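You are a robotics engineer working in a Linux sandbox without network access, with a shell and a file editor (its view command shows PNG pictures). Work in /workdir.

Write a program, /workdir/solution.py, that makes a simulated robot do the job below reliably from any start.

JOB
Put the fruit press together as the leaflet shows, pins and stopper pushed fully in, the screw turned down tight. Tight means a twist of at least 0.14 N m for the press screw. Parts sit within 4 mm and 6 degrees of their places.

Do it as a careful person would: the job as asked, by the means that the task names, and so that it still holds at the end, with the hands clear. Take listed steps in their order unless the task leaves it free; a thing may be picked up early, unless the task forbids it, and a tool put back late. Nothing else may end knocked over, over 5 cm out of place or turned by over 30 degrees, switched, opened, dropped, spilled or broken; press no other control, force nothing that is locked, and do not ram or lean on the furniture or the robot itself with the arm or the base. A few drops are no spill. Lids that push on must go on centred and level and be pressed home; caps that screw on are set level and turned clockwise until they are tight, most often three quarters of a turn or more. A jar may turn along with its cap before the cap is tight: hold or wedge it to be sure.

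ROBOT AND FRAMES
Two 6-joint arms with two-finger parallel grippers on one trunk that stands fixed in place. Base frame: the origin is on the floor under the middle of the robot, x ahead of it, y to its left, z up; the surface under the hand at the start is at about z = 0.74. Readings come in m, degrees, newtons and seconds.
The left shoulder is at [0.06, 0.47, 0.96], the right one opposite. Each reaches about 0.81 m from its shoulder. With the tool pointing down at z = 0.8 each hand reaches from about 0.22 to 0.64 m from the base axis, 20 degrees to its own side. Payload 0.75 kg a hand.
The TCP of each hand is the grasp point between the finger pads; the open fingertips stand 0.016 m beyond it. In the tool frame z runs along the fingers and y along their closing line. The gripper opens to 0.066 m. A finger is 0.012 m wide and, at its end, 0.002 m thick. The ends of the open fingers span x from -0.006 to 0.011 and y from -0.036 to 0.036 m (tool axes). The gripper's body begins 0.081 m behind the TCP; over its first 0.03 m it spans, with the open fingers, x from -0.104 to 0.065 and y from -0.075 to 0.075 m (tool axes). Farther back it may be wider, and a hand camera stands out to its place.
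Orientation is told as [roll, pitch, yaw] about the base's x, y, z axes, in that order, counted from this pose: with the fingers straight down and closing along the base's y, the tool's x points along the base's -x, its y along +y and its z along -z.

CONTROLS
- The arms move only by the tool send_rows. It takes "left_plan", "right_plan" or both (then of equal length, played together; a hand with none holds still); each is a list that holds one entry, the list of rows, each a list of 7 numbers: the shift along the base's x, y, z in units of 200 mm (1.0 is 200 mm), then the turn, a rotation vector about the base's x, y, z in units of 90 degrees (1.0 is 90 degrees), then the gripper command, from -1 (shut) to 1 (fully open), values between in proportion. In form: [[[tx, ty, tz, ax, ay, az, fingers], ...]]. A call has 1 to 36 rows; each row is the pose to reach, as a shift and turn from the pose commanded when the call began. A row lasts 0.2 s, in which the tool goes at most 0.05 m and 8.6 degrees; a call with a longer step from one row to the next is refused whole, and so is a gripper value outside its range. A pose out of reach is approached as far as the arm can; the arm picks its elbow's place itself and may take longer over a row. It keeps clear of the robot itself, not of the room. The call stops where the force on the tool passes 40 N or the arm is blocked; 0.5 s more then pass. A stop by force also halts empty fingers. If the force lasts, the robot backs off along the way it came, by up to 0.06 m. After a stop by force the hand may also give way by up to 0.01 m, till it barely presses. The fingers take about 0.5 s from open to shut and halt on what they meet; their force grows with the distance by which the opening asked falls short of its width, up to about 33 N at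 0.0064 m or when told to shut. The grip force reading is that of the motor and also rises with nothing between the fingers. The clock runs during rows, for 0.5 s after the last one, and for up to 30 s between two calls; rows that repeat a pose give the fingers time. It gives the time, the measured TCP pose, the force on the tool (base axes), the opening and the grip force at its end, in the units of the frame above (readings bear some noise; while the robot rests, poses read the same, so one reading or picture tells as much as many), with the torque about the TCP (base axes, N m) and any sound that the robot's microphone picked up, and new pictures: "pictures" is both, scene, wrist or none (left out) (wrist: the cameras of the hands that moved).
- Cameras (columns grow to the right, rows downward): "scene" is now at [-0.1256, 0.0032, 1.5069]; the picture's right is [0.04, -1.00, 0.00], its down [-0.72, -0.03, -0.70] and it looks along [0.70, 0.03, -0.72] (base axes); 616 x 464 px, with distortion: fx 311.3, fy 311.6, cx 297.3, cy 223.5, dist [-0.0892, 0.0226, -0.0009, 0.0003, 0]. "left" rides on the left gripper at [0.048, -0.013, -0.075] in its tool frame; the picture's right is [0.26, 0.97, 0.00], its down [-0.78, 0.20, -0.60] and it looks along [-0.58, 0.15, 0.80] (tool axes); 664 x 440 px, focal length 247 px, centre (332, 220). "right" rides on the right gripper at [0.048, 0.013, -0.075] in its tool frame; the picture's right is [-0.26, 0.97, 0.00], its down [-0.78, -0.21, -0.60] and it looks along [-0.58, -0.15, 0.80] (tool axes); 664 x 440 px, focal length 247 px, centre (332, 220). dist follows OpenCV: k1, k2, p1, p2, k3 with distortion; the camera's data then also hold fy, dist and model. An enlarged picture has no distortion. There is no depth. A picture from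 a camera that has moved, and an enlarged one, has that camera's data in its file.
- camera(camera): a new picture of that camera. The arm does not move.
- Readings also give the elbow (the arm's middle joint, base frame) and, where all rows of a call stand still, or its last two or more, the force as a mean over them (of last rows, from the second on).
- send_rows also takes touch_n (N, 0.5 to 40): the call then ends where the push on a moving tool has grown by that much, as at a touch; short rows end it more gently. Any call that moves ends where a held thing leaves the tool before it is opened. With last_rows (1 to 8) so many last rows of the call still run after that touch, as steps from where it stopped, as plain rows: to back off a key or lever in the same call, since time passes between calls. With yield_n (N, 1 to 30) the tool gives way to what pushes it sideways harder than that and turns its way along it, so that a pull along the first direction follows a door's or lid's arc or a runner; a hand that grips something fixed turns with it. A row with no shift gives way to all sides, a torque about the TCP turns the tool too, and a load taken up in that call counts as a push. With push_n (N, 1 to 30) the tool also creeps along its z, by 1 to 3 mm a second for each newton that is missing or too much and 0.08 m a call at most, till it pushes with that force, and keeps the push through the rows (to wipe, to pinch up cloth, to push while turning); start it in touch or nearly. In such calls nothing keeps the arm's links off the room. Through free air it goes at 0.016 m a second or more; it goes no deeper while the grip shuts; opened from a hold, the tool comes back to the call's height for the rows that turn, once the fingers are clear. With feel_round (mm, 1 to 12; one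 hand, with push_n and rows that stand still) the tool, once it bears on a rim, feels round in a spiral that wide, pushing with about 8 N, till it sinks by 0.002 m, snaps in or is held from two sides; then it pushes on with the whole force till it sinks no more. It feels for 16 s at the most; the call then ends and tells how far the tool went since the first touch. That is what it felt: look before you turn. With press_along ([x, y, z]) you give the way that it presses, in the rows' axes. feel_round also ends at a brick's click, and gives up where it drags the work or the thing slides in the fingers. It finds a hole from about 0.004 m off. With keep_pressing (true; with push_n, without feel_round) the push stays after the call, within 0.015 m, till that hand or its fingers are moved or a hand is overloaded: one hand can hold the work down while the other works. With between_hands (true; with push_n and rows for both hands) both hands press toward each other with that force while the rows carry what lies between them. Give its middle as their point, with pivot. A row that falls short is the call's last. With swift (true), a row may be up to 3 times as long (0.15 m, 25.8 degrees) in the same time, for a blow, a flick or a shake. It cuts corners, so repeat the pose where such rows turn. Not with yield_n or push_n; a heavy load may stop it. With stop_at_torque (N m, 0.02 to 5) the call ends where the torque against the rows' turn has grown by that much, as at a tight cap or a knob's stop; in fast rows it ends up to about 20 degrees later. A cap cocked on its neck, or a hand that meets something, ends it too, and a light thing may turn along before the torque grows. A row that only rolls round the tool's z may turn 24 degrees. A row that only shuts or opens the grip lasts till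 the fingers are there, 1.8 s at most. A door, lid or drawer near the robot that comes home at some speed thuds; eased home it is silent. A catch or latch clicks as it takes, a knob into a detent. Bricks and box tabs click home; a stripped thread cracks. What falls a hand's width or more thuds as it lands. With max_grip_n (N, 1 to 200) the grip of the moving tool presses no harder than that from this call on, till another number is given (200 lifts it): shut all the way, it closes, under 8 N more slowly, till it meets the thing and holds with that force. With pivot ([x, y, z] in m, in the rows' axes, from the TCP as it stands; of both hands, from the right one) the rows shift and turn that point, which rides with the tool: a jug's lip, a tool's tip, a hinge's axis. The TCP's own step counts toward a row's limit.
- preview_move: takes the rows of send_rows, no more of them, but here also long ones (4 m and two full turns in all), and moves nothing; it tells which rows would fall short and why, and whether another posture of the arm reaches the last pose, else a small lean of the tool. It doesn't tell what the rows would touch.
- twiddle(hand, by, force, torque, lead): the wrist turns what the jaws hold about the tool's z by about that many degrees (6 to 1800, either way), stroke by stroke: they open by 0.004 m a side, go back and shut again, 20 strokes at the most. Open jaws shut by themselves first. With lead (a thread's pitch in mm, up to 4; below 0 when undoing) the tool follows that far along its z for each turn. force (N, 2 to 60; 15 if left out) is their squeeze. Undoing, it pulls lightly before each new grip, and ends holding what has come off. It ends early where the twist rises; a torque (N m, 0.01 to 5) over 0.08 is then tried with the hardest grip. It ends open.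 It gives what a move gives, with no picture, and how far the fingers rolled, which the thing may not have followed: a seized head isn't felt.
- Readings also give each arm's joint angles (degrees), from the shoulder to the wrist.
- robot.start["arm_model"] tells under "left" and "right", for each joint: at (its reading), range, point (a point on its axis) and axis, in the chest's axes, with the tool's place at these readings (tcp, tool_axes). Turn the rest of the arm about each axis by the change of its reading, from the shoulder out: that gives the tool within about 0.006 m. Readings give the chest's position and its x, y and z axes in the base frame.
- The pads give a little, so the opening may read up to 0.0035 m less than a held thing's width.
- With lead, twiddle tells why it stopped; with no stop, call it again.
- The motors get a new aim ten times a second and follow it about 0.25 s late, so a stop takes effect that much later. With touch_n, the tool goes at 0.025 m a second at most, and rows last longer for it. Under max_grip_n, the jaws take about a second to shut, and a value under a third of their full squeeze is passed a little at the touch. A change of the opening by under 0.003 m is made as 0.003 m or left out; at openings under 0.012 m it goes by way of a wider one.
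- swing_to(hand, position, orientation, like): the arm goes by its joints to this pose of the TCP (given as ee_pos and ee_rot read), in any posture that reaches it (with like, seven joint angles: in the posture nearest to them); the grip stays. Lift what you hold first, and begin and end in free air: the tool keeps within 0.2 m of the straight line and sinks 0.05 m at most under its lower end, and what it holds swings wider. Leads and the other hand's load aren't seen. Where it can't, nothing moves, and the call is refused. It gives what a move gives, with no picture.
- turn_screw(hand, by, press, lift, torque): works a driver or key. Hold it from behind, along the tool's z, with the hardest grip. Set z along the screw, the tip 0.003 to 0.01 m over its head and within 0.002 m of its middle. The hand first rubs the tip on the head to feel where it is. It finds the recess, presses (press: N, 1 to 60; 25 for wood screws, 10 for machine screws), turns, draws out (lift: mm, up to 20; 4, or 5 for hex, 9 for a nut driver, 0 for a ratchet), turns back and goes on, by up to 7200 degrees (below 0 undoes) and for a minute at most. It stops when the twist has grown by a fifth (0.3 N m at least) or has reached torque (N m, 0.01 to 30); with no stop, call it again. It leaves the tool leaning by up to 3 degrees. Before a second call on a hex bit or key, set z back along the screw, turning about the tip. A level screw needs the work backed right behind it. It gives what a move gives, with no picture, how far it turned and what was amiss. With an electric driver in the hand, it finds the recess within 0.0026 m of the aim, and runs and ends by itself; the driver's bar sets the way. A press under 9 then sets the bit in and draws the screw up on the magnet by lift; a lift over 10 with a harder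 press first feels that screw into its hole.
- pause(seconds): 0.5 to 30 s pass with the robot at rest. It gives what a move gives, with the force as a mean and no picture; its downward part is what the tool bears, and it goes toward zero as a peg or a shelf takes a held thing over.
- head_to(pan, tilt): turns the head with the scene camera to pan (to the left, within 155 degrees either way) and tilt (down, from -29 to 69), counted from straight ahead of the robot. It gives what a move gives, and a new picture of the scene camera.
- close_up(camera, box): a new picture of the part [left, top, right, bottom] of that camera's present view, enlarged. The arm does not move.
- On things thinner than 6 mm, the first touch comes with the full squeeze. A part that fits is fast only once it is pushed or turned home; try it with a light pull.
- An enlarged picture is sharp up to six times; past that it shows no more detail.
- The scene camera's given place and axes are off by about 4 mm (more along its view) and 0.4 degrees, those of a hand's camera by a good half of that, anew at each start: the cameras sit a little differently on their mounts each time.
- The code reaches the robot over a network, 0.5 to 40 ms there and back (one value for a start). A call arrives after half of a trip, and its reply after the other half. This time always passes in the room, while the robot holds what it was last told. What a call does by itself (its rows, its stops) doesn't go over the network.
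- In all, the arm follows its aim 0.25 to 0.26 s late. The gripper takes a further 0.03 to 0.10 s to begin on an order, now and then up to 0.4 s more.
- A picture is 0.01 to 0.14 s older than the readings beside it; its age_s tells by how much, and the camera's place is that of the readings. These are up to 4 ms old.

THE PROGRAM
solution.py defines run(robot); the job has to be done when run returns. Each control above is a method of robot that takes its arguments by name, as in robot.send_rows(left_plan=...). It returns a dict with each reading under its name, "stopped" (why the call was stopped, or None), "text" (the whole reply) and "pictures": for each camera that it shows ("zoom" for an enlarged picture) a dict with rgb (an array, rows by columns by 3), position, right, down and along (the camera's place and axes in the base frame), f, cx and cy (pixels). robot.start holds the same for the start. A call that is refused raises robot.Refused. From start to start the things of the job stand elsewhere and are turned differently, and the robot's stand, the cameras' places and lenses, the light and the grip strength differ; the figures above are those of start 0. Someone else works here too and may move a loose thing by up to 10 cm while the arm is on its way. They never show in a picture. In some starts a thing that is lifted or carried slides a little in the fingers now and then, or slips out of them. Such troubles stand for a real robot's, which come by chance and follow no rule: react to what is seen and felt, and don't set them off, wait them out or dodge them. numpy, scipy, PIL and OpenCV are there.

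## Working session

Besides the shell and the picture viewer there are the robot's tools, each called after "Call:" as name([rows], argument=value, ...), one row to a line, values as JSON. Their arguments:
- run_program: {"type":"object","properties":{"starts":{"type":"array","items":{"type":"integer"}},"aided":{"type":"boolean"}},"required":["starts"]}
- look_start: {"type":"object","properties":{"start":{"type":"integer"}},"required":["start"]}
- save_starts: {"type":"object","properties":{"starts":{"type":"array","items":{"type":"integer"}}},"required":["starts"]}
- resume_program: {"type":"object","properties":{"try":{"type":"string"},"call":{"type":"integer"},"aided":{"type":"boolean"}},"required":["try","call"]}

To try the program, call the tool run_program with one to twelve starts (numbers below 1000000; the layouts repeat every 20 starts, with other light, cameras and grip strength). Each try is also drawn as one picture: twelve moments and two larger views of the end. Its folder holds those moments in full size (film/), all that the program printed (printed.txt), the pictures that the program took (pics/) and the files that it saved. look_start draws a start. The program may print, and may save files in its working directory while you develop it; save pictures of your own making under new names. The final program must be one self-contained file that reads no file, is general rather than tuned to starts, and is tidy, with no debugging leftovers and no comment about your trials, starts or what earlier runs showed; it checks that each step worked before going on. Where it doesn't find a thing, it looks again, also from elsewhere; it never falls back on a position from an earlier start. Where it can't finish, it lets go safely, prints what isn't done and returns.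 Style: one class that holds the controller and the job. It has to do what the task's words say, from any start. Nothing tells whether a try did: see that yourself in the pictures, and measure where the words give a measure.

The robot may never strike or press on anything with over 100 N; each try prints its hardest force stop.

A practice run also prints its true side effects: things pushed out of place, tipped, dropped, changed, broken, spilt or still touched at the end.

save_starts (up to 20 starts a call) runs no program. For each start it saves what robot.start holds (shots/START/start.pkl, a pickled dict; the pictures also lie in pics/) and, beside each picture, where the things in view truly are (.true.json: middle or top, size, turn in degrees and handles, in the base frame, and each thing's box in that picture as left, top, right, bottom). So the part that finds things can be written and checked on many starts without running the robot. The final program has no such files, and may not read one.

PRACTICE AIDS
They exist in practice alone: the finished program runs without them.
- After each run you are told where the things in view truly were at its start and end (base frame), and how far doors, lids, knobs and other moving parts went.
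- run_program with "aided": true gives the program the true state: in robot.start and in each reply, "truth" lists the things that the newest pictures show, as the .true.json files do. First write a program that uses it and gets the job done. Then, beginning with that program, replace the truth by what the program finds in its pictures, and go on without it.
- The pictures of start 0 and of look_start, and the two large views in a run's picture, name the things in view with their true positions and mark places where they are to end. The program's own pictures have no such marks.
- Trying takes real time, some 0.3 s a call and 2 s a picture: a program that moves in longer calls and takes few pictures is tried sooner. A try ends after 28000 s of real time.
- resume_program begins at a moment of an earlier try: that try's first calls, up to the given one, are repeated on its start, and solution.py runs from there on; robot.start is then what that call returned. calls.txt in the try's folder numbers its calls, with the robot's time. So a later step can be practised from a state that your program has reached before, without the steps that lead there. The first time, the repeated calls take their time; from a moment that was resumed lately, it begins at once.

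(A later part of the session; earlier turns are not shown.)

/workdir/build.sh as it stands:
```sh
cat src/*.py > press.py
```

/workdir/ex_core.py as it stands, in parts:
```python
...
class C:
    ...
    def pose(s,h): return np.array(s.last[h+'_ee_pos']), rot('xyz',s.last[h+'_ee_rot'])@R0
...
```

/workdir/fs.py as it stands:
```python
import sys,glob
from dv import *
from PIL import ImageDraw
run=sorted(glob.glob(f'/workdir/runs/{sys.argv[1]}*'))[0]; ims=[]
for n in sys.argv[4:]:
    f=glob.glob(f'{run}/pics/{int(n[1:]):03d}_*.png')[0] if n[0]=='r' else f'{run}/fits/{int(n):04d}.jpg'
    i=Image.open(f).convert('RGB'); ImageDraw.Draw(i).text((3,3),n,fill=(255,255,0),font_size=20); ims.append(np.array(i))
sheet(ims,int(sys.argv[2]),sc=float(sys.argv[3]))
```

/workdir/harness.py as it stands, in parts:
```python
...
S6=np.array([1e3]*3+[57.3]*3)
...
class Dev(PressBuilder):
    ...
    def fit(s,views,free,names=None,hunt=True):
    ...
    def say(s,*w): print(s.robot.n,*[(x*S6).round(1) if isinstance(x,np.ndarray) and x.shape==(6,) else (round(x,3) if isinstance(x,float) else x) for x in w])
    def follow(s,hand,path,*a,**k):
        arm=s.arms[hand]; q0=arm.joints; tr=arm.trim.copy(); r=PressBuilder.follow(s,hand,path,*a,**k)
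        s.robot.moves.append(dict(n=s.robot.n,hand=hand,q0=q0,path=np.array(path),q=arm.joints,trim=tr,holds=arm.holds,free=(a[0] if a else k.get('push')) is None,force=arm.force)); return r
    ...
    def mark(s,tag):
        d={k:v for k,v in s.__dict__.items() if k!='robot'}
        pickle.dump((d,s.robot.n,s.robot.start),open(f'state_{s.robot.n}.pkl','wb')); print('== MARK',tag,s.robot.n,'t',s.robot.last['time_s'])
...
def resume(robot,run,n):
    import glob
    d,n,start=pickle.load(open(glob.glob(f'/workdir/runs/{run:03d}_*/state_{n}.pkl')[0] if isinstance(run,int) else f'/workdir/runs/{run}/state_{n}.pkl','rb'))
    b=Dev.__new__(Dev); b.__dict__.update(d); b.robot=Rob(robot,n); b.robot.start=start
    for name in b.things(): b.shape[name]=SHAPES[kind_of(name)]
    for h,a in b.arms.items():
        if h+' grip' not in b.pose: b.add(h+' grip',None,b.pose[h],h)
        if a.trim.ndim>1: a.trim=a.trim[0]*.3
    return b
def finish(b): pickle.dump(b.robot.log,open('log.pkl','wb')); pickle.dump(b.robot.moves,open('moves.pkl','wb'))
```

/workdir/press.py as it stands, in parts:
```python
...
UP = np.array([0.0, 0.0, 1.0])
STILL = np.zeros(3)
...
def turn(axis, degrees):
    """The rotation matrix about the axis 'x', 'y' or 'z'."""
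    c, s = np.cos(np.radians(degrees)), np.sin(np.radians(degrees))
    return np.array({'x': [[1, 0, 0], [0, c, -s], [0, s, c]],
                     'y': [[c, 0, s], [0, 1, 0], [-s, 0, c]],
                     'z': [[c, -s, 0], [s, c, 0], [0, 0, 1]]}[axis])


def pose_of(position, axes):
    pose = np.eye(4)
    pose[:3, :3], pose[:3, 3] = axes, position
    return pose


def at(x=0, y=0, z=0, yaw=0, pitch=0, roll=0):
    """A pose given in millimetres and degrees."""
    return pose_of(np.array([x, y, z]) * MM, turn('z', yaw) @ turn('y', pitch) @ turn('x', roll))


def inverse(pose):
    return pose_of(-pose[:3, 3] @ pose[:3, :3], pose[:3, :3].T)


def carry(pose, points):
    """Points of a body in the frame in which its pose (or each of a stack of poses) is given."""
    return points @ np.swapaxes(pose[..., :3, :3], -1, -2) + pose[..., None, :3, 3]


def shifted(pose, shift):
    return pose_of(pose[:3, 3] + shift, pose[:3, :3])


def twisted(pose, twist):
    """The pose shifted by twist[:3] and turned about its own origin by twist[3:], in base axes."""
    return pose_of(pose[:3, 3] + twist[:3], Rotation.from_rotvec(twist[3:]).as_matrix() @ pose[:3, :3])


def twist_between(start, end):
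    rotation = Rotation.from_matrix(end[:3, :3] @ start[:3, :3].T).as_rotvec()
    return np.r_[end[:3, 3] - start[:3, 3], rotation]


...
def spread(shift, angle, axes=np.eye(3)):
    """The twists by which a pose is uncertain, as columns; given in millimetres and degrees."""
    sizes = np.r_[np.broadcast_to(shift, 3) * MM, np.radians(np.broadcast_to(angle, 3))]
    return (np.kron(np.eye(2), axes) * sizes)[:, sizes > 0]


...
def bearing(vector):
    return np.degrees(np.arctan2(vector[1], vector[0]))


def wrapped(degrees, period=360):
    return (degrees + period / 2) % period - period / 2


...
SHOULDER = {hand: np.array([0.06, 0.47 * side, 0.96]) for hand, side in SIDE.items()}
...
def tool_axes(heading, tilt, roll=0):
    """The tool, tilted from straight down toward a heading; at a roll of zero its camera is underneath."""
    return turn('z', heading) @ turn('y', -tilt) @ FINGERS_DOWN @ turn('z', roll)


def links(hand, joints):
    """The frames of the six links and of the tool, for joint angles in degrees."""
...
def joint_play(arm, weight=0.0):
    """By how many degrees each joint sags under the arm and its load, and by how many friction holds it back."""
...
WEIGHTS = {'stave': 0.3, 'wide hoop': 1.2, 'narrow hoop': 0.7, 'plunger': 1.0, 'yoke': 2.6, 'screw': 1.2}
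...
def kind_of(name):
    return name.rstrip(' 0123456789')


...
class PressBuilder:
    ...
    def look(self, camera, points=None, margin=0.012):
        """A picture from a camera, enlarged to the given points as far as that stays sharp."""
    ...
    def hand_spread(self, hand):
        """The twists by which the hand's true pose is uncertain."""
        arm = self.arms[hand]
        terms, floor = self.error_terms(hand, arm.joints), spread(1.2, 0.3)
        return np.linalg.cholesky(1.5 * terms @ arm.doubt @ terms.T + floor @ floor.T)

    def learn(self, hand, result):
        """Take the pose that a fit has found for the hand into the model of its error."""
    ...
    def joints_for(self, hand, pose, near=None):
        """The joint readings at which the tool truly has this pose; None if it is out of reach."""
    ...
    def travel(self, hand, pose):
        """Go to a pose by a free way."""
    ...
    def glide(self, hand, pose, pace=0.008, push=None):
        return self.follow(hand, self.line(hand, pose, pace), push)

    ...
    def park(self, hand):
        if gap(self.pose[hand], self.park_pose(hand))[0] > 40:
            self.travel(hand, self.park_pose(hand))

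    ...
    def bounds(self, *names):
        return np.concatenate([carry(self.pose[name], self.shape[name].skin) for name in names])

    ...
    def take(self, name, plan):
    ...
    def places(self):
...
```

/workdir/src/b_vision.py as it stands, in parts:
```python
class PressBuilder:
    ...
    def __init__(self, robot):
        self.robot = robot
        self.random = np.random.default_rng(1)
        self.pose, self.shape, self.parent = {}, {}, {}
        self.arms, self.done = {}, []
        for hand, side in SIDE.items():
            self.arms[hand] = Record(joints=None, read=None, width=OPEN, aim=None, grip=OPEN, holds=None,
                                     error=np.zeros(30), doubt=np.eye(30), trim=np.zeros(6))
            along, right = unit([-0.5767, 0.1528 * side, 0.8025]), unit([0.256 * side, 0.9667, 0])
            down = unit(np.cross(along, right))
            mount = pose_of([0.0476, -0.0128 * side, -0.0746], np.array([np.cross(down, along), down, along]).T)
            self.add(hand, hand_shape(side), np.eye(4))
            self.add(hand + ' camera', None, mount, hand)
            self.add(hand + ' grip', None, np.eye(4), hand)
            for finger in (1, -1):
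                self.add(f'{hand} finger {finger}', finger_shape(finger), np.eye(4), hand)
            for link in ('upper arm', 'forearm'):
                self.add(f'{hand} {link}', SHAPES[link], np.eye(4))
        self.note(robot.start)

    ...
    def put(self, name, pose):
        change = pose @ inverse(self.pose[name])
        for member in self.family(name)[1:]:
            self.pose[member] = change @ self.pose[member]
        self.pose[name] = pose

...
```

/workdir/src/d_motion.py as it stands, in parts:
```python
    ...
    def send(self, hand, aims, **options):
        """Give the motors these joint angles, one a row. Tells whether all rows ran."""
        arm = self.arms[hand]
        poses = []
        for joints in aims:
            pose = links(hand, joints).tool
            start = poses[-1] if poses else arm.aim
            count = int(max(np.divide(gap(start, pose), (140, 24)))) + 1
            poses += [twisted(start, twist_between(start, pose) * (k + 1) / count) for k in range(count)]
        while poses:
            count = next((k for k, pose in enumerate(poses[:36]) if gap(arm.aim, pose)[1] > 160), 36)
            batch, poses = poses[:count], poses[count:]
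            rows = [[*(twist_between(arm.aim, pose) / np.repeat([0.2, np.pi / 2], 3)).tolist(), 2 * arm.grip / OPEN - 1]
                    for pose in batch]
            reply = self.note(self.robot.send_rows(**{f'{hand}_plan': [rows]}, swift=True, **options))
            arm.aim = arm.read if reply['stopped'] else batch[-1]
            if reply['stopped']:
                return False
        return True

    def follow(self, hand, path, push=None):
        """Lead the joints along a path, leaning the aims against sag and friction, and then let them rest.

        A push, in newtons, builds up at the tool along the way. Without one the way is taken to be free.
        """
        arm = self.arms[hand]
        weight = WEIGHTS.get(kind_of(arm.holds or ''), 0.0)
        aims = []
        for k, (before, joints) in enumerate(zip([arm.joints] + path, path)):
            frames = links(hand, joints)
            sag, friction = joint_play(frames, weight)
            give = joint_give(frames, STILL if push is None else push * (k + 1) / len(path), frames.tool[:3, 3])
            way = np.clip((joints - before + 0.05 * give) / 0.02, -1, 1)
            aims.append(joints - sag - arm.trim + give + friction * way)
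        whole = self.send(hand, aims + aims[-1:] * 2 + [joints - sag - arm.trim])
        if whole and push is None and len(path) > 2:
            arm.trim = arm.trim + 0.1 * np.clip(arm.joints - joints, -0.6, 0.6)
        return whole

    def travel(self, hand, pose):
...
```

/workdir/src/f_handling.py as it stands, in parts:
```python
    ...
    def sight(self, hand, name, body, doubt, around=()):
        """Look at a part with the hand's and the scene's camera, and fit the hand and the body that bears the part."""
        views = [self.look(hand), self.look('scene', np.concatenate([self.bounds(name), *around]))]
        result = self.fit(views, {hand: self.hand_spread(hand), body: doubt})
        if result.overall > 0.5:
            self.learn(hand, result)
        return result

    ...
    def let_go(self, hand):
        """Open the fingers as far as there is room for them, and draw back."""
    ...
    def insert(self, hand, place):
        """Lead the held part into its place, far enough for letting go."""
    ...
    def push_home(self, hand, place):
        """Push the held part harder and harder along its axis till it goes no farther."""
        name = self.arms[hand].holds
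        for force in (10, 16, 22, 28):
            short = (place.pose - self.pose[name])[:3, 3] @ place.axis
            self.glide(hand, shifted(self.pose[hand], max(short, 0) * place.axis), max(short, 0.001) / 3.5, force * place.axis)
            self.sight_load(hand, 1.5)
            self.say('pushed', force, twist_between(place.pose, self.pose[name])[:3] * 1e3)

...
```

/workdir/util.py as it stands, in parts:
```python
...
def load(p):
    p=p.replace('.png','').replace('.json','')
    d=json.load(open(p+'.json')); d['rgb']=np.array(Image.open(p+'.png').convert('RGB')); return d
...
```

View /workdir/tmp/m.png

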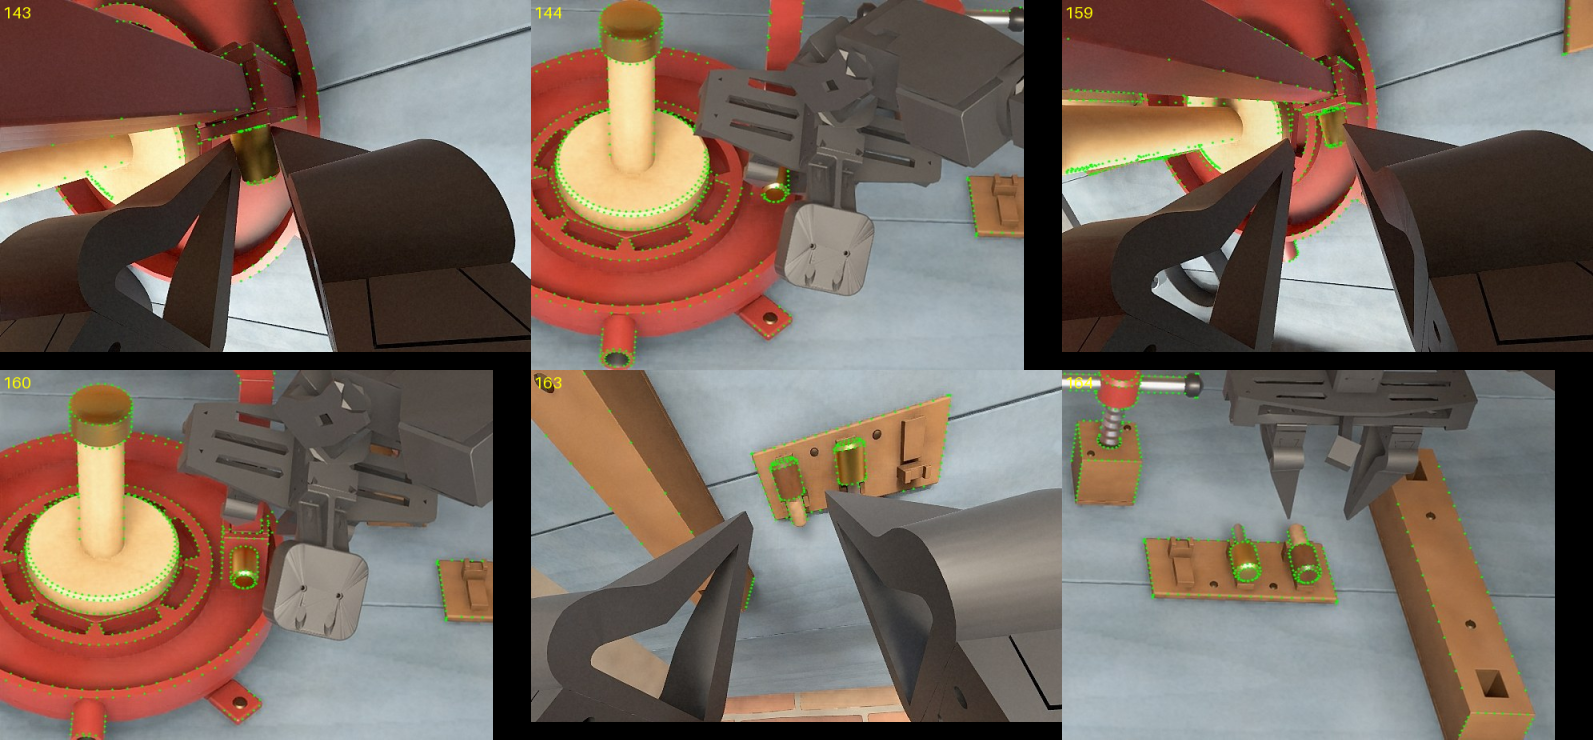

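```bash
cd /workdir; python - <<'EOF'
from harness import *
L=pickle.load(open('runs/020_start0/log.pkl','rb'))
for n,k,t in L:
    if n in(162,165,166,167,168,169): print(n,[l for l in t.split('\n') if l.startswith('right_ft_force') or l.startswith('right_ee')or l.startswith('right_joint')])
class R: start=None; Refused=Exception
b=resume(R,20,169)
print(b.pose['right'][:3]*[1,1,1,1000]); print(b.pose['stopper'][:3]*[1,1,1,1000])
plan=b.plan('stopper',b.places()['stopper']); print(plan.grasp.pose[:3]*[1,1,1,1000],plan.take.yaw); print((b.pose['stopper']@plan.take.tool)[:3]*[1,1,1,1000])
EOF
ls runs/020_start0/film
```

```text
162 ['right_ee_pos: [0.5946, -0.2896, 0.8247]', 'right_ee_rot: [-2.2, -2.7, 3.7]', 'right_ft_force: [-9.7, -3.9, -2.6]', 'right_joint angles: [19.6, 50.2, 0.0, 55.7, -2.9, 72.2, 16.8]']
165 ['right_ee_pos: [0.5949, -0.2905, 0.787]', 'right_ee_rot: [-2.1, -2.7, 3.8]', 'right_ft_force: [-10.7, -3.8, -0.8]', 'right_joint angles: [19.5, 53.4, 0.0, 57.0, -3.0, 67.7, 16.8]']
166 ['right_ee_pos: [0.596, -0.2903, 0.7907]', 'right_ee_rot: [-2.2, -2.6, 3.8]', 'right_ft_force: [-13.1, -3.8, 1.1]', 'right_joint angles: [19.5, 53.4, 0.0, 56.3, -3.0, 68.5, 16.8]']
167 ['right_ee_pos: [0.5953, -0.2903, 0.79]', 'right_ee_rot: [-2.2, -2.5, 3.8]', 'right_ft_force: [-12.7, -5.6, -0.4]', 'right_joint angles: [19.5, 53.4, 0.0, 56.4, -3.0, 68.5, 16.8]']
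168 ['right_ee_pos: [0.5963, -0.2899, 0.7914]', 'right_ee_rot: [-2.2, -2.6, 3.8]', 'right_ft_force: [-9.8, -3.8, -0.3]', 'right_joint angles: [19.5, 53.4, 0.0, 56.2, -3.0, 68.6, 16.8]']
169 ['right_ee_pos: [0.596, -0.2898, 0.7918]', 'right_ee_rot: [-2.2, -2.5, 3.8]', 'right_ft_force: [-12.5, -5.1, 0.0]', 'right_joint angles: [19.6, 53.4, 0.0, 56.1, -3.0, 68.8, 16.8]']
[[  -1.      0.01   -0.02  590.34]
 [   0.01    1.     -0.02 -290.3 ]
 [   0.02   -0.02   -1.    791.7 ]]
[[   0.      0.      1.    571.69]
 [  -0.      1.     -0.   -292.36]
 [  -1.      0.      0.    760.97]]
[[-0.  0.  1. -6.]
 [ 0.  1.  0.  0.]
 [-1.  0. -0. 13.]] 0
[[  -1.      0.      0.    584.68]
 [   0.      1.     -0.   -292.38]
 [  -0.      0.     -1.    766.99]]
00_66s.png
01_80s.png
02_87s.png
03_103s.png
04_127s.png
05_143s.png
06_155s.png
07_174s.png
08_195s.png
09_221s.png
10_234s.png
11_259s.png
```

```bash
cd /workdir; python - <<'EOF'
from harness import *
L=pickle.load(open('runs/020_start0/log.pkl','rb'))
print([t for n,k,t in L if n==165][0])
s=pickle.load(open('shots/0/start.pkl','rb'))
print(s['arm_model']['right'])
M=pickle.load(open('runs/020_start0/moves.pkl','rb'))
for m in M[-5:]: print(m['n'],m['q0'],m['path'][-1],m['q'])
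EOF
```

```text
time_s: 253.9
left_ee_pos: [0.2429, 0.56, 1.1227]
left_ee_rot: [1.8, 0.2, -0.6]
left_ft_force: [0.0, -0.2, -0.2]
left_ft_torque: [0.0, 0.0, 0.03]
left_gripper_width: 0.0531
left_finger_force: 0.1
left_joint angles: [-24.5, -28.3, 0.0, 104.8, -1.8, 102.9, -25.5]
left_elbow: [-0.0224, 0.433, 1.2521]
right_ee_pos: [0.5949, -0.2905, 0.787]
right_ee_rot: [-2.1, -2.7, 3.8]
right_ft_force: [-10.7, -3.8, -0.8]
right_ft_torque: [0.13, -0.2, -0.03]
right_gripper_width: 0.0385
right_finger_force: 0.1
right_joint angles: [19.5, 53.4, 0.0, 57.0, -3.0, 67.7, 16.8]
right_elbow: [0.32, -0.3779, 1.0911]
right joints allow a turn about the tool's z of: [150.0, -190.0]
chest position: [0.0001, 0.0, 0.9602]
chest axes: [[1.0, 0.0, 0.0], [0.0, 1.0, 0.0], [0.0, 0.0, 1.0]]
head pan, tilt: [2.0, 42.0]
stops so far: 3, the hardest at 40 N
{'at': [61.51, 25.26, 0.0, 51.13, 0.09, 104.33, 61.31], 'range': [[-175.0, 175.0], [-104.0, 70.0], [0.0, 0.0], [2.0, 178.0], [-175.0, 175.0], [-105.0, 126.0], [-175.0, 175.0]], 'point': [[0.06, -0.47, -0.048], [0.06, -0.47, 0.0], [0.06, -0.47, 0.0], [0.1468, -0.3102, 0.2459], [0.2395, -0.1393, 0.293], [0.2859, -0.0539, 0.3165], [0.2851, -0.055, 0.2118]], 'axis': [[0.0, 0.0, 1.0], [-0.8789, 0.4771, 0.0], [0.0, 0.0, 0.0], [-0.8789, 0.4771, 0.0], [0.4637, 0.8542, 0.2353], [-0.879, 0.4767, 0.0015], [-0.0072, -0.0103, -0.9999]], 'slides': [False, False, False, False, False, False, False], 'tcp': [0.2845, -0.0559, 0.1168], 'tool_axes': [[-1.0, -0.0031, 0.0065], [-0.0031, 0.9999, -0.0102], [-0.0065, -0.0103, -0.9999]]}
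162 [  43.37   46.34   61.36   -9.35   42.84 -133.26] [19.39 49.27 61.17 -2.24 66.2  16.23] [19.65 50.23 55.66 -2.98 72.14 16.86]
165 [19.65 50.23 55.66 -2.98 72.14 16.86] [19.28 52.95 61.98 -2.28 61.72 16.07] [19.52 53.39 57.05 -2.97 67.6  16.85]
166 [19.52 53.39 57.05 -2.97 67.6  16.85] [19.32 53.39 61.07 -2.39 62.76 16.41] [19.53 53.39 56.31 -3.02 68.45 16.84]
167 [19.53 53.39 56.31 -3.02 68.45 16.84] [19.33 53.39 61.06 -2.4  62.86 16.46] [19.54 53.39 56.43 -3.   68.42 16.84]
168 [19.54 53.39 56.43 -3.   68.42 16.84] [19.33 53.39 61.05 -2.4  62.85 16.45] [19.55 53.39 56.16 -3.02 68.57 16.85]
```

View /workdir/runs/020_start0/film/11_259s.png

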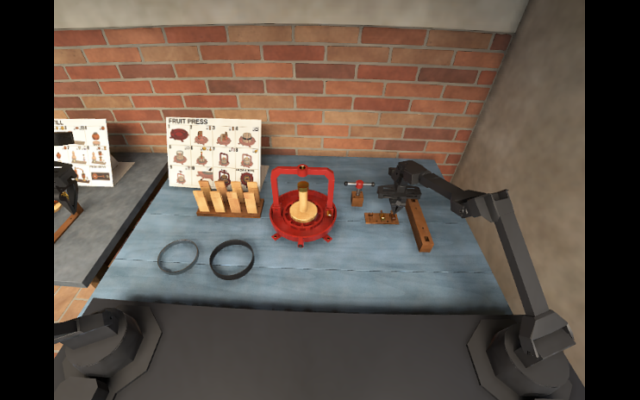

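```bash
cd /workdir; python - <<'EOF'
from harness import *
M=pickle.load(open('runs/020_start0/moves.pkl','rb'))
for m in M:
    if m['n']>=141:
        h=m['hand']; f=links(h,m['q']); sag,fr=joint_play(f)
        print(m['n'],'miss',twist_between(links(h,m['path'][-1]).tool,f.tool)*S6,'sag',twist_between(links(h,m['q']-sag).tool,f.tool)*S6,m['force'])
EOF
```

```text
141 miss [ 1.82 -0.7  -0.32 -0.12  0.13 -0.06] sag [ -4.12  -4.1  -21.11  -1.45   1.43   0.04] [ 2.4  1.9 -2. ]
142 miss [-0.34 -0.11 -1.2   0.05  0.2   0.03] sag [ -4.24  -4.05 -22.07  -1.45   1.49   0.04] [ 0.5  0.8 -1.8]
145 miss [ 0.06  0.44  1.38 -0.17  0.08  0.11] sag [ -4.2   -4.01 -22.12  -1.45   1.49   0.04] [-9.3 -8.6 -1.9]
148 miss [ 0.14  0.15 -0.75 -0.34 -0.02 -0.07] sag [ -4.21  -4.03 -22.16  -1.45   1.49   0.04] [7.8 7.5 0.9]
151 miss [-0.43 -0.32 -0.84 -0.34 -0.23  0.03] sag [ -4.23  -4.05 -22.13  -1.45   1.49   0.03] [ 8.3  8.4 -0.1]
154 miss [ 0.07  0.26 -0.3  -0.17 -0.3  -0.18] sag [ -4.23  -4.07 -22.17  -1.46   1.49   0.03] [9.4 9.7 4.2]
158 miss [ 3.63  2.55 18.4   1.3  -1.15  0.03] sag [ -2.99  -2.92 -21.14  -1.43   1.45   0.03] [ 0.9  2.  -0.9]
162 miss [ 4.88  1.47 18.07 -1.17  1.03 -0.4 ] sag [ -5.67  -1.85 -18.93  -0.7    2.1   -0.02] [-9.7 -3.9 -2.6]
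165 miss [ 5.07  1.53 19.47 -1.12  1.04 -0.52] sag [ -6.86  -2.27 -18.97  -0.7    2.1   -0.02] [-10.7  -3.8  -0.8]
166 miss [ 5.99  1.69 23.09 -0.93  0.62 -0.24] sag [ -6.75  -2.23 -19.04  -0.7    2.1   -0.02] [-13.1  -3.8   1.1]
167 miss [ 5.65  1.81 22.37 -0.9   0.65 -0.19] sag [ -6.76  -2.24 -19.    -0.7    2.1   -0.02] [-12.7  -5.6  -0.4]
168 miss [ 6.4   2.12 23.74 -0.89  0.54 -0.19] sag [ -6.72  -2.22 -19.05  -0.7    2.1   -0.02] [-9.8 -3.8 -0.3]
```

```bash
cd /workdir; python - <<'EOF'
import re
p='src/d_motion.py'; s=open(p).read()
s=s.replace("""            arm.aim = arm.read if reply['stopped'] else batch[-1]
            if reply['stopped']:
                return False
        return True
""","""            arm.aim = batch[-1]
            if reply['stopped']:
                arm.aim = links(hand, arm.joints - self.play(hand, arm.joints)[0]).tool
                arm.adrift = True
                return False
        return True

    def play(self, hand, joints):
        \"\"\"How far each joint comes to rest beyond its aim, and how far friction holds it back.\"\"\"
        arm = self.arms[hand]
        sag, friction = joint_play(links(hand, joints), WEIGHTS.get(kind_of(arm.holds or ''), 0.0))
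        return sag + arm.trim, friction
""")
s=s.replace("""        weight = WEIGHTS.get(kind_of(arm.holds or ''), 0.0)
        aims = []
""","""        aims = []
""")
s=s.replace("sag, friction = joint_play(frames, weight)","sag, friction = self.play(hand, joints)")
s=s.replace("""            aims.append(joints - sag - arm.trim + give + friction * way)
        whole = self.send(hand, aims + aims[-1:] * 2 + [joints - sag - arm.trim])
        if whole and push is None and len(path) > 2:
            arm.trim = arm.trim + 0.1 * np.clip(arm.joints - joints, -0.6, 0.6)
        return whole
""","""            aims.append(joints - sag + give + friction * way)
        whole = self.send(hand, aims + aims[-1:] * 2 + [joints - sag])
        if whole and push is None and len(path) > 2:
            if arm.adrift:
                arm.aim, arm.adrift = twisted(arm.aim, twist_between(frames.tool, arm.read)), False
            else:
                arm.trim = arm.trim + 0.1 * np.clip(arm.joints - joints, -0.6, 0.6)
        return whole
""")
open(p,'w').write(s)
p='src/b_vision.py'; s=open(p).read()
s=s.replace("trim=np.zeros(6))","trim=np.zeros(6), adrift=False)")
open(p,'w').write(s)
p='harness.py'; s=open(p).read()
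s=s.replace("        if a.trim.ndim>1","        a.__dict__.setdefault('adrift',False)\n        if a.trim.ndim>1")
open(p,'w').write(s)
p='src/f_handling.py'; s=open(p).read()
s=s.replace("""        for force in (10, 16, 22, 28):
            short = (place.pose - self.pose[name])[:3, 3] @ place.axis
""","""        for force in (6, 10, 14, 20):
            short = (place.pose - self.pose[name])[:3, 3] @ place.axis
            if short < 0.0007 and force > 6:
                break
""")
open(p,'w').write(s)
EOF
sh build.sh; cat > solution.py <<'EOF'
import sys; sys.path.insert(0,'/workdir')
from harness import *
def run(robot):
    b=resume(robot,20,123); P=b.places()
    try:
      for name in ('stopper','screw'):
        place=P[name]
        plan=b.plan(name,place); h=plan.hand; b.say(name,h,plan.cost)
        b.take(name,plan)
        leave=b.insert(h,place)
        if name=='screw': 
            b.mark('screw in'); break
        if name in('pin 0','stopper'): b.push_home(h,place)
        b.let_go(h)
        b.put(name,shifted(leave.mouth,place.depth*place.axis))
        b.sight(h,name,name,spread(2,2)); b.say('final',twist_between(place.pose,b.pose[name])); b.mark(name)
    except Exception: traceback.print_exc(limit=-2); b.mark('fail')
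    finish(b)
EOF
```

```text
(no output)
```

Call:
resume_program(try="020_start0", call=123)

```text
start 0: the program ran to its end; ended at 269 s after 46 calls; force stops 0; side effects: pr screw is still touched; picture: runs/021_start0/film.png
truly, at the start (base frame, m): basket stave middle [0.6, 0.441, 0.801], turned -90.0 degrees; basket stave middle [0.6, 0.377, 0.801], turned -90.0 degrees; basket stave middle [0.6, 0.313, 0.801], turned -90.0 degrees; basket stave middle [0.6, 0.249, 0.801], turned -90.0 degrees; basket stave middle [0.66, 0.441, 0.801], turned -90.0 degrees; basket stave middle [0.66, 0.377, 0.801], turned -90.0 degrees; basket stave middle [0.66, 0.313, 0.801], turned -90.0 degrees; basket stave middle [0.66, 0.249, 0.801], turned -90.0 degrees; wide black hoop middle [0.382, 0.277, 0.753], turned -82.0 degrees; narrow bright hoop middle [0.384, 0.468, 0.748], turned -107.0 degrees; press plunger middle [0.36, -0.065, 0.807], turned -67.0 degrees; thrust cap middle [0.468, -0.287, 0.75], turned -117.0 degrees; press yoke middle [0.565, -0.385, 0.856], turned 0.0 degrees; yoke pin middle [0.601, -0.213, 0.761], turned -90.0 degrees; yoke pin middle [0.601, -0.255, 0.761], turned -90.0 degrees; spout stopper middle [0.601, -0.297, 0.761], turned -90.0 degrees
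truly, at the end (base frame, m): basket stave middle [0.6, 0.441, 0.801], turned -90.0 degrees; basket stave middle [0.6, 0.377, 0.801], turned -90.0 degrees; basket stave middle [0.6, 0.313, 0.801], turned -90.0 degrees; basket stave middle [0.6, 0.249, 0.801], turned -90.0 degrees; basket stave middle [0.66, 0.441, 0.801], turned -90.0 degrees; basket stave middle [0.66, 0.377, 0.801], turned -90.0 degrees; basket stave middle [0.66, 0.313, 0.801], turned -90.0 degrees; basket stave middle [0.66, 0.249, 0.801], turned -90.0 degrees; wide black hoop middle [0.382, 0.277, 0.753], turned -82.0 degrees; narrow bright hoop middle [0.384, 0.468, 0.748], turned -107.0 degrees; press plunger middle [0.585, 0.047, 0.843], turned -95.0 degrees; thrust cap middle [0.585, 0.048, 0.909], turned -40.0 degrees; press yoke middle [0.586, 0.051, 0.876], turned 90.0 degrees; yoke pin middle [0.601, -0.213, 0.761], turned -90.0 degrees; yoke pin middle [0.601, -0.255, 0.761], turned -90.0 degrees; spout stopper middle [0.433, 0.05, 0.772], turned -85.0 degrees
123 stopper right 0.727
126   sight stopper all 0.82 part 0.79/116 hand [-0.2  1.5 -1.  -0.   0.2  0.1] part [ 0.1 -0.1 -0.  -0.  -0.1  0. ] w 37.9
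132   sight stopper all 0.86 part 0.84/63 hand [-0.2  0.6 -0.2  0.   0.   0.1] part [ 1.3  0.3  0.7 -0.1  0.1 -0.6] w 16.2
132 leave 0.566 0.024
135   sight stopper all 0.87 part 0.75/65 hand [ 0.7 -0.1  0.7  0.1  0.  -0.1] part [ 0.8 -0.2  0.9  0.1 -0.1 -0.1] w 16.2
138   sight stopper all 0.85 part 0.72/65 hand [ 0.2  0.  -0.  -0.   0.  -0. ] part [ 0.2  0.  -0.  -0.  -0.  -0.1] w 16.2
138 settled True [-3.3 -0.  -0.6 -0.1 -0.1  0.1]
139 pressed [ 6.7 -0.  -0.2 -0.1 -0.2 -0.2]
140 deeper 0 [23.9 -0.1 -0.8 -0.   0.  -0. ]
142   sight stopper all 0.82 part 0.70/56 hand [ 0.1  0.   0.1  0.1  0.  -0. ] part [ 0.1  0.   0.2  0.1 -0.1  0. ] w 16.2
142 in 24.0 [23.9 -0.1 -0.7  0.1 -0.  -0. ]
145   sight stopper all 0.78 part 0.78/56 hand [-0.  -0.1  0.1 -0.  -0.  -0.1] part [ 0.   0.   0.   0.  -0.5  0.1] w 16.2
145 pushed 6 [-0.11  0.5  -0.73]
149   sight stopper all 0.74 part 0.69/96 hand [ 0.1 -0.   0.1  0.   0.   0.1] part [-0.4  0.  -1.4 -0.  -2.1 -0.2] w 34.2
149 final [-0.4  0.  -1.4 60.  -2.2  0.9]
== MARK stopper 149 t 240.3
149 screw right 2.567
152   sight screw all 0.74 part 0.56/93 hand [ 0.3  0.2 -1.2  0.2 -0.1 -0. ] part [ 0.3 -0.4  0.1 -0.2  0.3  0.5] w 54.2
158   sight screw all 0.70 part 0.53/109 hand [-0.5  1.2  0.2  0.3  0.  -0.2] part [-1.9  1.5  0.3 -0.   1.1 -0.3] w 27.6
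158 leave 0.0 0.022
161   sight screw all 0.50 part 0.56/103 hand [ 0.7 -1.7  0.9  0.  -0.  -0. ] part [ 0.1 -2.3  1.1 -0.4  0.4 -0.1] w 27.6
164   sight screw all 0.57 part 0.58/102 hand [ 0.5 -1.2  0.9  0.1 -0.  -0. ] part [ 0.6 -1.2  0.8  0.  -0.  -0. ] w 27.6
165 settled True [-0.8 -0.6  3.6  0.1 -0.   0.4]
166 pressed [ -1.    0.5 -11.4  -0.4   0.5   0. ]
167 deeper 0 [  0.1   0.3 -25.2  -0.2   0.3  -0.3]
169   sight screw all 0.49 part 0.58/98 hand [ 0.3 -0.1  0.3  0.   0.   0.1] part [ 0.3  0.9  0.4  0.5 -0.   0.2] w 27.6
169 in 22.0 [  0.5   1.2 -24.8   0.4   0.3  -0.1]
== MARK screw in 169 t 268.6
```

```bash
cd /workdir; python fs.py 021 3 0.8 148 149 151 163 164 169
```

```text
(no output)
```

View /workdir/tmp/m.png

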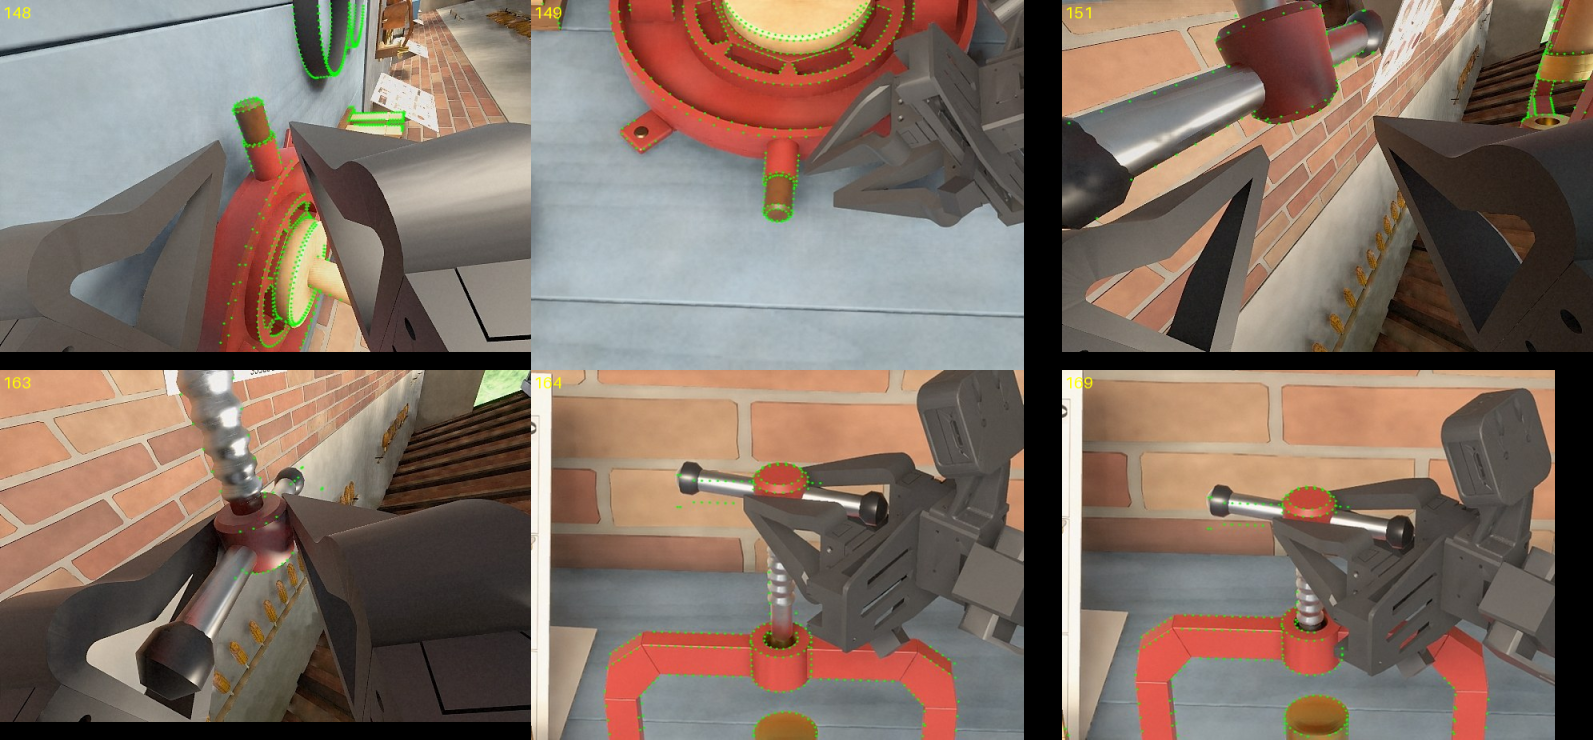

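```bash
cd /workdir; cat > solution.py <<'EOF'
import sys; sys.path.insert(0,'/workdir')
from harness import *
def run(robot):
    b=resume(robot,21,169); P=b.places(); h='right'; B=b.pose['base']
    try:
        def tell(t):
            r=b.sight(h,'screw','screw',spread((1.5,1.5,2),(1,1,12))); p=inverse(B)@b.pose['screw']; b.say(t,p[:3,3]*1e3,bearing(p[:3,1]),p[:3,2])
        tell('start')
        for k in range(3):
            b.glide(h,shifted(b.pose[h],-0.012*UP),0.003,-1.0*UP); tell('down')
        b.look('scene',b.bounds('screw'))
        b.let_go(h); tell('free'); b.park(h); b.look('scene',b.bounds('screw'))
        b.mark('free')
    except Exception: traceback.print_exc(limit=-2); b.mark('fail')
    finish(b)
EOF
```

```text
(no output)
```

Call:
resume_program(try="021_start0", call=169)

```text
start 0: the program ran to its end; ended at 286 s after 18 calls; force stops 0; side effects: none; picture: runs/022_start0/film.png
truly, at the start (base frame, m): basket stave middle [0.6, 0.441, 0.801], turned -90.0 degrees; basket stave middle [0.6, 0.377, 0.801], turned -90.0 degrees; basket stave middle [0.6, 0.313, 0.801], turned -90.0 degrees; basket stave middle [0.6, 0.249, 0.801], turned -90.0 degrees; basket stave middle [0.66, 0.441, 0.801], turned -90.0 degrees; basket stave middle [0.66, 0.377, 0.801], turned -90.0 degrees; basket stave middle [0.66, 0.313, 0.801], turned -90.0 degrees; basket stave middle [0.66, 0.249, 0.801], turned -90.0 degrees; wide black hoop middle [0.382, 0.277, 0.753], turned -82.0 degrees; narrow bright hoop middle [0.384, 0.468, 0.748], turned -107.0 degrees; press plunger middle [0.36, -0.065, 0.807], turned -67.0 degrees; thrust cap middle [0.468, -0.287, 0.75], turned -117.0 degrees; press yoke middle [0.565, -0.385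, 0.856], turned 0.0 degrees; yoke pin middle [0.601, -0.213, 0.761], turned -90.0 degrees; yoke pin middle [0.601, -0.255, 0.761], turned -90.0 degrees; spout stopper middle [0.601, -0.297, 0.761], turned -90.0 degrees
truly, at the end (base frame, m): basket stave middle [0.6, 0.441, 0.801], turned -90.0 degrees; basket stave middle [0.6, 0.377, 0.801], turned -90.0 degrees; basket stave middle [0.6, 0.313, 0.801], turned -90.0 degrees; basket stave middle [0.6, 0.249, 0.801], turned -90.0 degrees; basket stave middle [0.66, 0.441, 0.801], turned -90.0 degrees; basket stave middle [0.66, 0.377, 0.801], turned -90.0 degrees; basket stave middle [0.66, 0.313, 0.801], turned -90.0 degrees; basket stave middle [0.66, 0.249, 0.801], turned -90.0 degrees; wide black hoop middle [0.382, 0.277, 0.753], turned -82.0 degrees; narrow bright hoop middle [0.384, 0.468, 0.748], turned -107.0 degrees; press plunger middle [0.585, 0.047, 0.843], turned -95.0 degrees; thrust cap middle [0.585, 0.048, 0.909], turned -40.0 degrees; press yoke middle [0.585, 0.051, 0.876], turned 90.0 degrees; yoke pin middle [0.601, -0.213, 0.761], turned -90.0 degrees; yoke pin middle [0.601, -0.255, 0.761], turned -90.0 degrees; spout stopper middle [0.433, 0.05, 0.772], turned -85.0 degrees
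171   sight screw all 0.38 part 0.55/99 hand [ 0.3  0.4  0.5  0.1 -0.1  0. ] part [ 1.2 -0.2  1.6 -0.1 -0.7 -3.7] w 27.6
171 start [  1.66   0.96 225.4 ] 86.199 [-0.01 -0.01  1.  ]
174   sight screw all 0.48 part 0.80/103 hand [ 0.3  0.   0.1 -0.   0.1  0. ] part [-0.1 -0.5  0.3 -0.7  0.4 -9.6] w 27.4
174 down [  1.63   0.65 212.87] 76.391 [0.01 0.   1.  ]
177   sight screw all 0.45 part 0.76/104 hand [ 0.3  0.4  0.3 -0.2  0.1  0. ] part [-1.  -0.7  0.  -0.4  0.9  0.5] w 27.4
177 down [  1.87   1.34 212.57] 76.883 [ 0.01 -0.01  1.  ]
180   sight screw all 0.46 part 0.73/105 hand [ 0.3  0.5  0.2 -0.3  0.1  0. ] part [-0.9 -1.   0.2 -0.8  0.7 -0. ] w 27.4
180 down [  1.69   1.36 212.52] 76.97 [ 0.01 -0.01  1.  ]
185   sight screw all 0.57 part 0.78/77 hand [ 1.8 -0.2  0.1  0.1 -0.1 -0. ] part [-1.3 -0.4 -0.4 -0.3 -0.7 -0. ] w 51.4
185 free [  0.4    1.01 212.16] 76.928 [-0. -0.  1.]
== MARK free 187 t 286.2
```

```bash
cd /workdir; python fs.py 022 3 0.8 179 180 184 185 r181 r187 2>&1 || ls runs/022_start0/pics
```

```text
Traceback (most recent call last):
  File "/workdir/fs.py", line 6, in <module>
    f=glob.glob(f'{run}/pics/{int(n[1:]):03d}_*.png')[0] if n[0]=='r' else f'{run}/fits/{int(n):04d}.jpg'
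      ~~~~~~~~~~~~~~~~~~~~~~~~~~~~~~~~~~~~~~~~~~~~~~~^^^
IndexError: list index out of range
202_zoom.json
202_zoom.png
203_right.json
203_right.png
204_zoom.json
204_zoom.png
206_right.json
206_right.png
207_zoom.json
207_zoom.png
209_right.json
209_right.png
210_zoom.json
210_zoom.png
212_right.json
212_right.png
213_zoom.json
213_zoom.png
214_zoom.json
214_zoom.png
217_right.json
217_right.png
218_zoom.json
218_zoom.png
221_zoom.json
221_zoom.png
```

View /workdir/tmp/m.png

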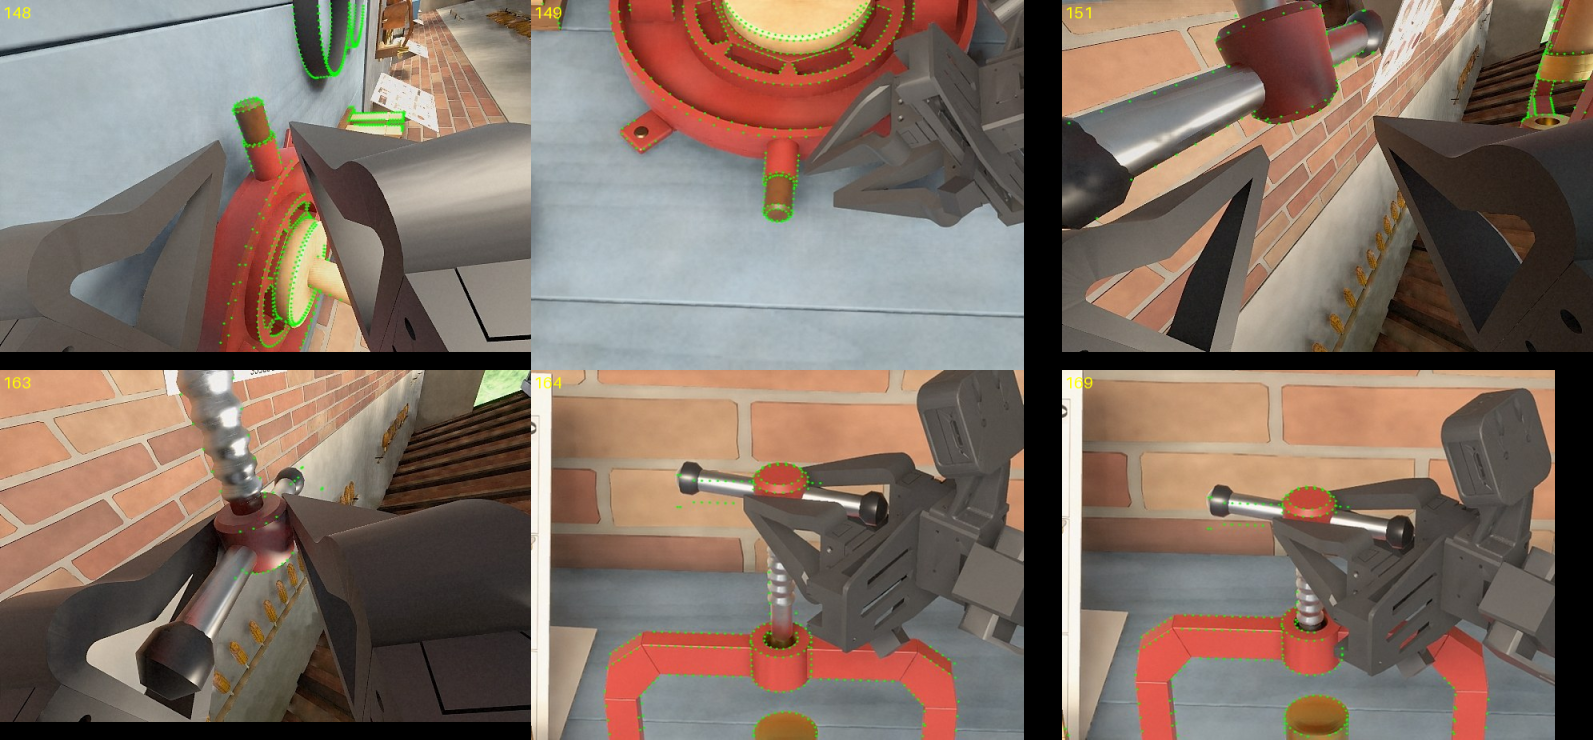

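```bash
cd /workdir; python fs.py 022 2 0.9 180 184 185 r221
```

```text
(no output)
```

View /workdir/tmp/m.png

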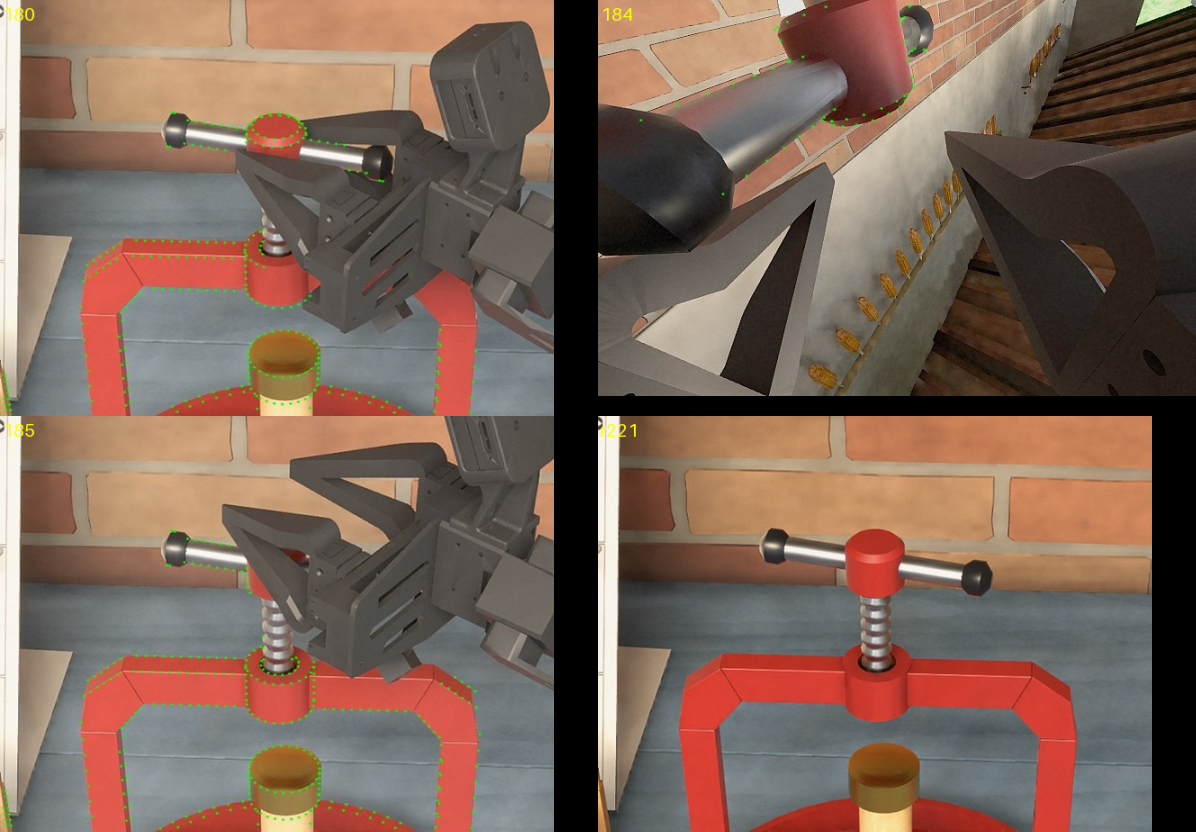

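```bash
cd /workdir
cat > solution.py <<'EOF'
import sys; sys.path.insert(0,'/workdir')
from harness import *
def run(robot):
    b=resume(robot,22,187); P=b.places(); h='left'; B=b.pose['base']
    def tell(t,w=8):
        views=[b.look(h),b.look('scene',b.bounds('screw','yoke'))]
        r=b.fit(views,{h:b.hand_spread(h),'screw':spread((1,1,2),(1,1,w)),'yoke':spread(.7,.5)})
        if r.overall>.5: b.learn(h,r)
        p=inverse(B)@b.pose['screw']; y=inverse(B)@b.pose['yoke']; b.say(t,'%.2f %.2f'%(r.overall,r.share['screw']),p[:3,3]*1e3,bearing(p[:3,1]),'yoke',y[:3,3]*1e3)
    def tool(a):
        hub=carry(b.pose['screw'],np.array([[0,0,.098]]))[0]; toward=bearing(hub-SHOULDER[h])
        heading=toward+.25*wrapped(a-toward-180)
        return pose_of(hub+turn('z',a)@(.04,0,-.007),tool_axes(heading,57))@at(-3.6,0,-15.3)
    try:
        b.arms[h].grip=0
        for k in range(3):
            a=wrapped(bearing(b.pose['screw'][:3,1])-115,180)+115
            b.travel(h,shifted(tool(a+35),.035*UP)); tell('before')
            b.glide(h,tool(a+35))
            path=[b.arms[h].joints]
            for x in np.arange(a+35,34,-7): path.append(b.joints_for(h,tool(x),path[-1]))
            b.say('elbow',min(p[2] for p in path))
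            b.follow(h,path[1:],STILL); b.say('lag',twist_between(tool(x),b.pose[h]))
            b.put('screw',b.pose['screw']@at(yaw=x-17-a))
            b.glide(h,shifted(tool(x+10),.035*UP)); tell('after',15)
        b.mark('cranked')
    except Exception: traceback.print_exc(limit=-2); b.mark('fail')
    finish(b)
EOF
```

```text
(no output)
```

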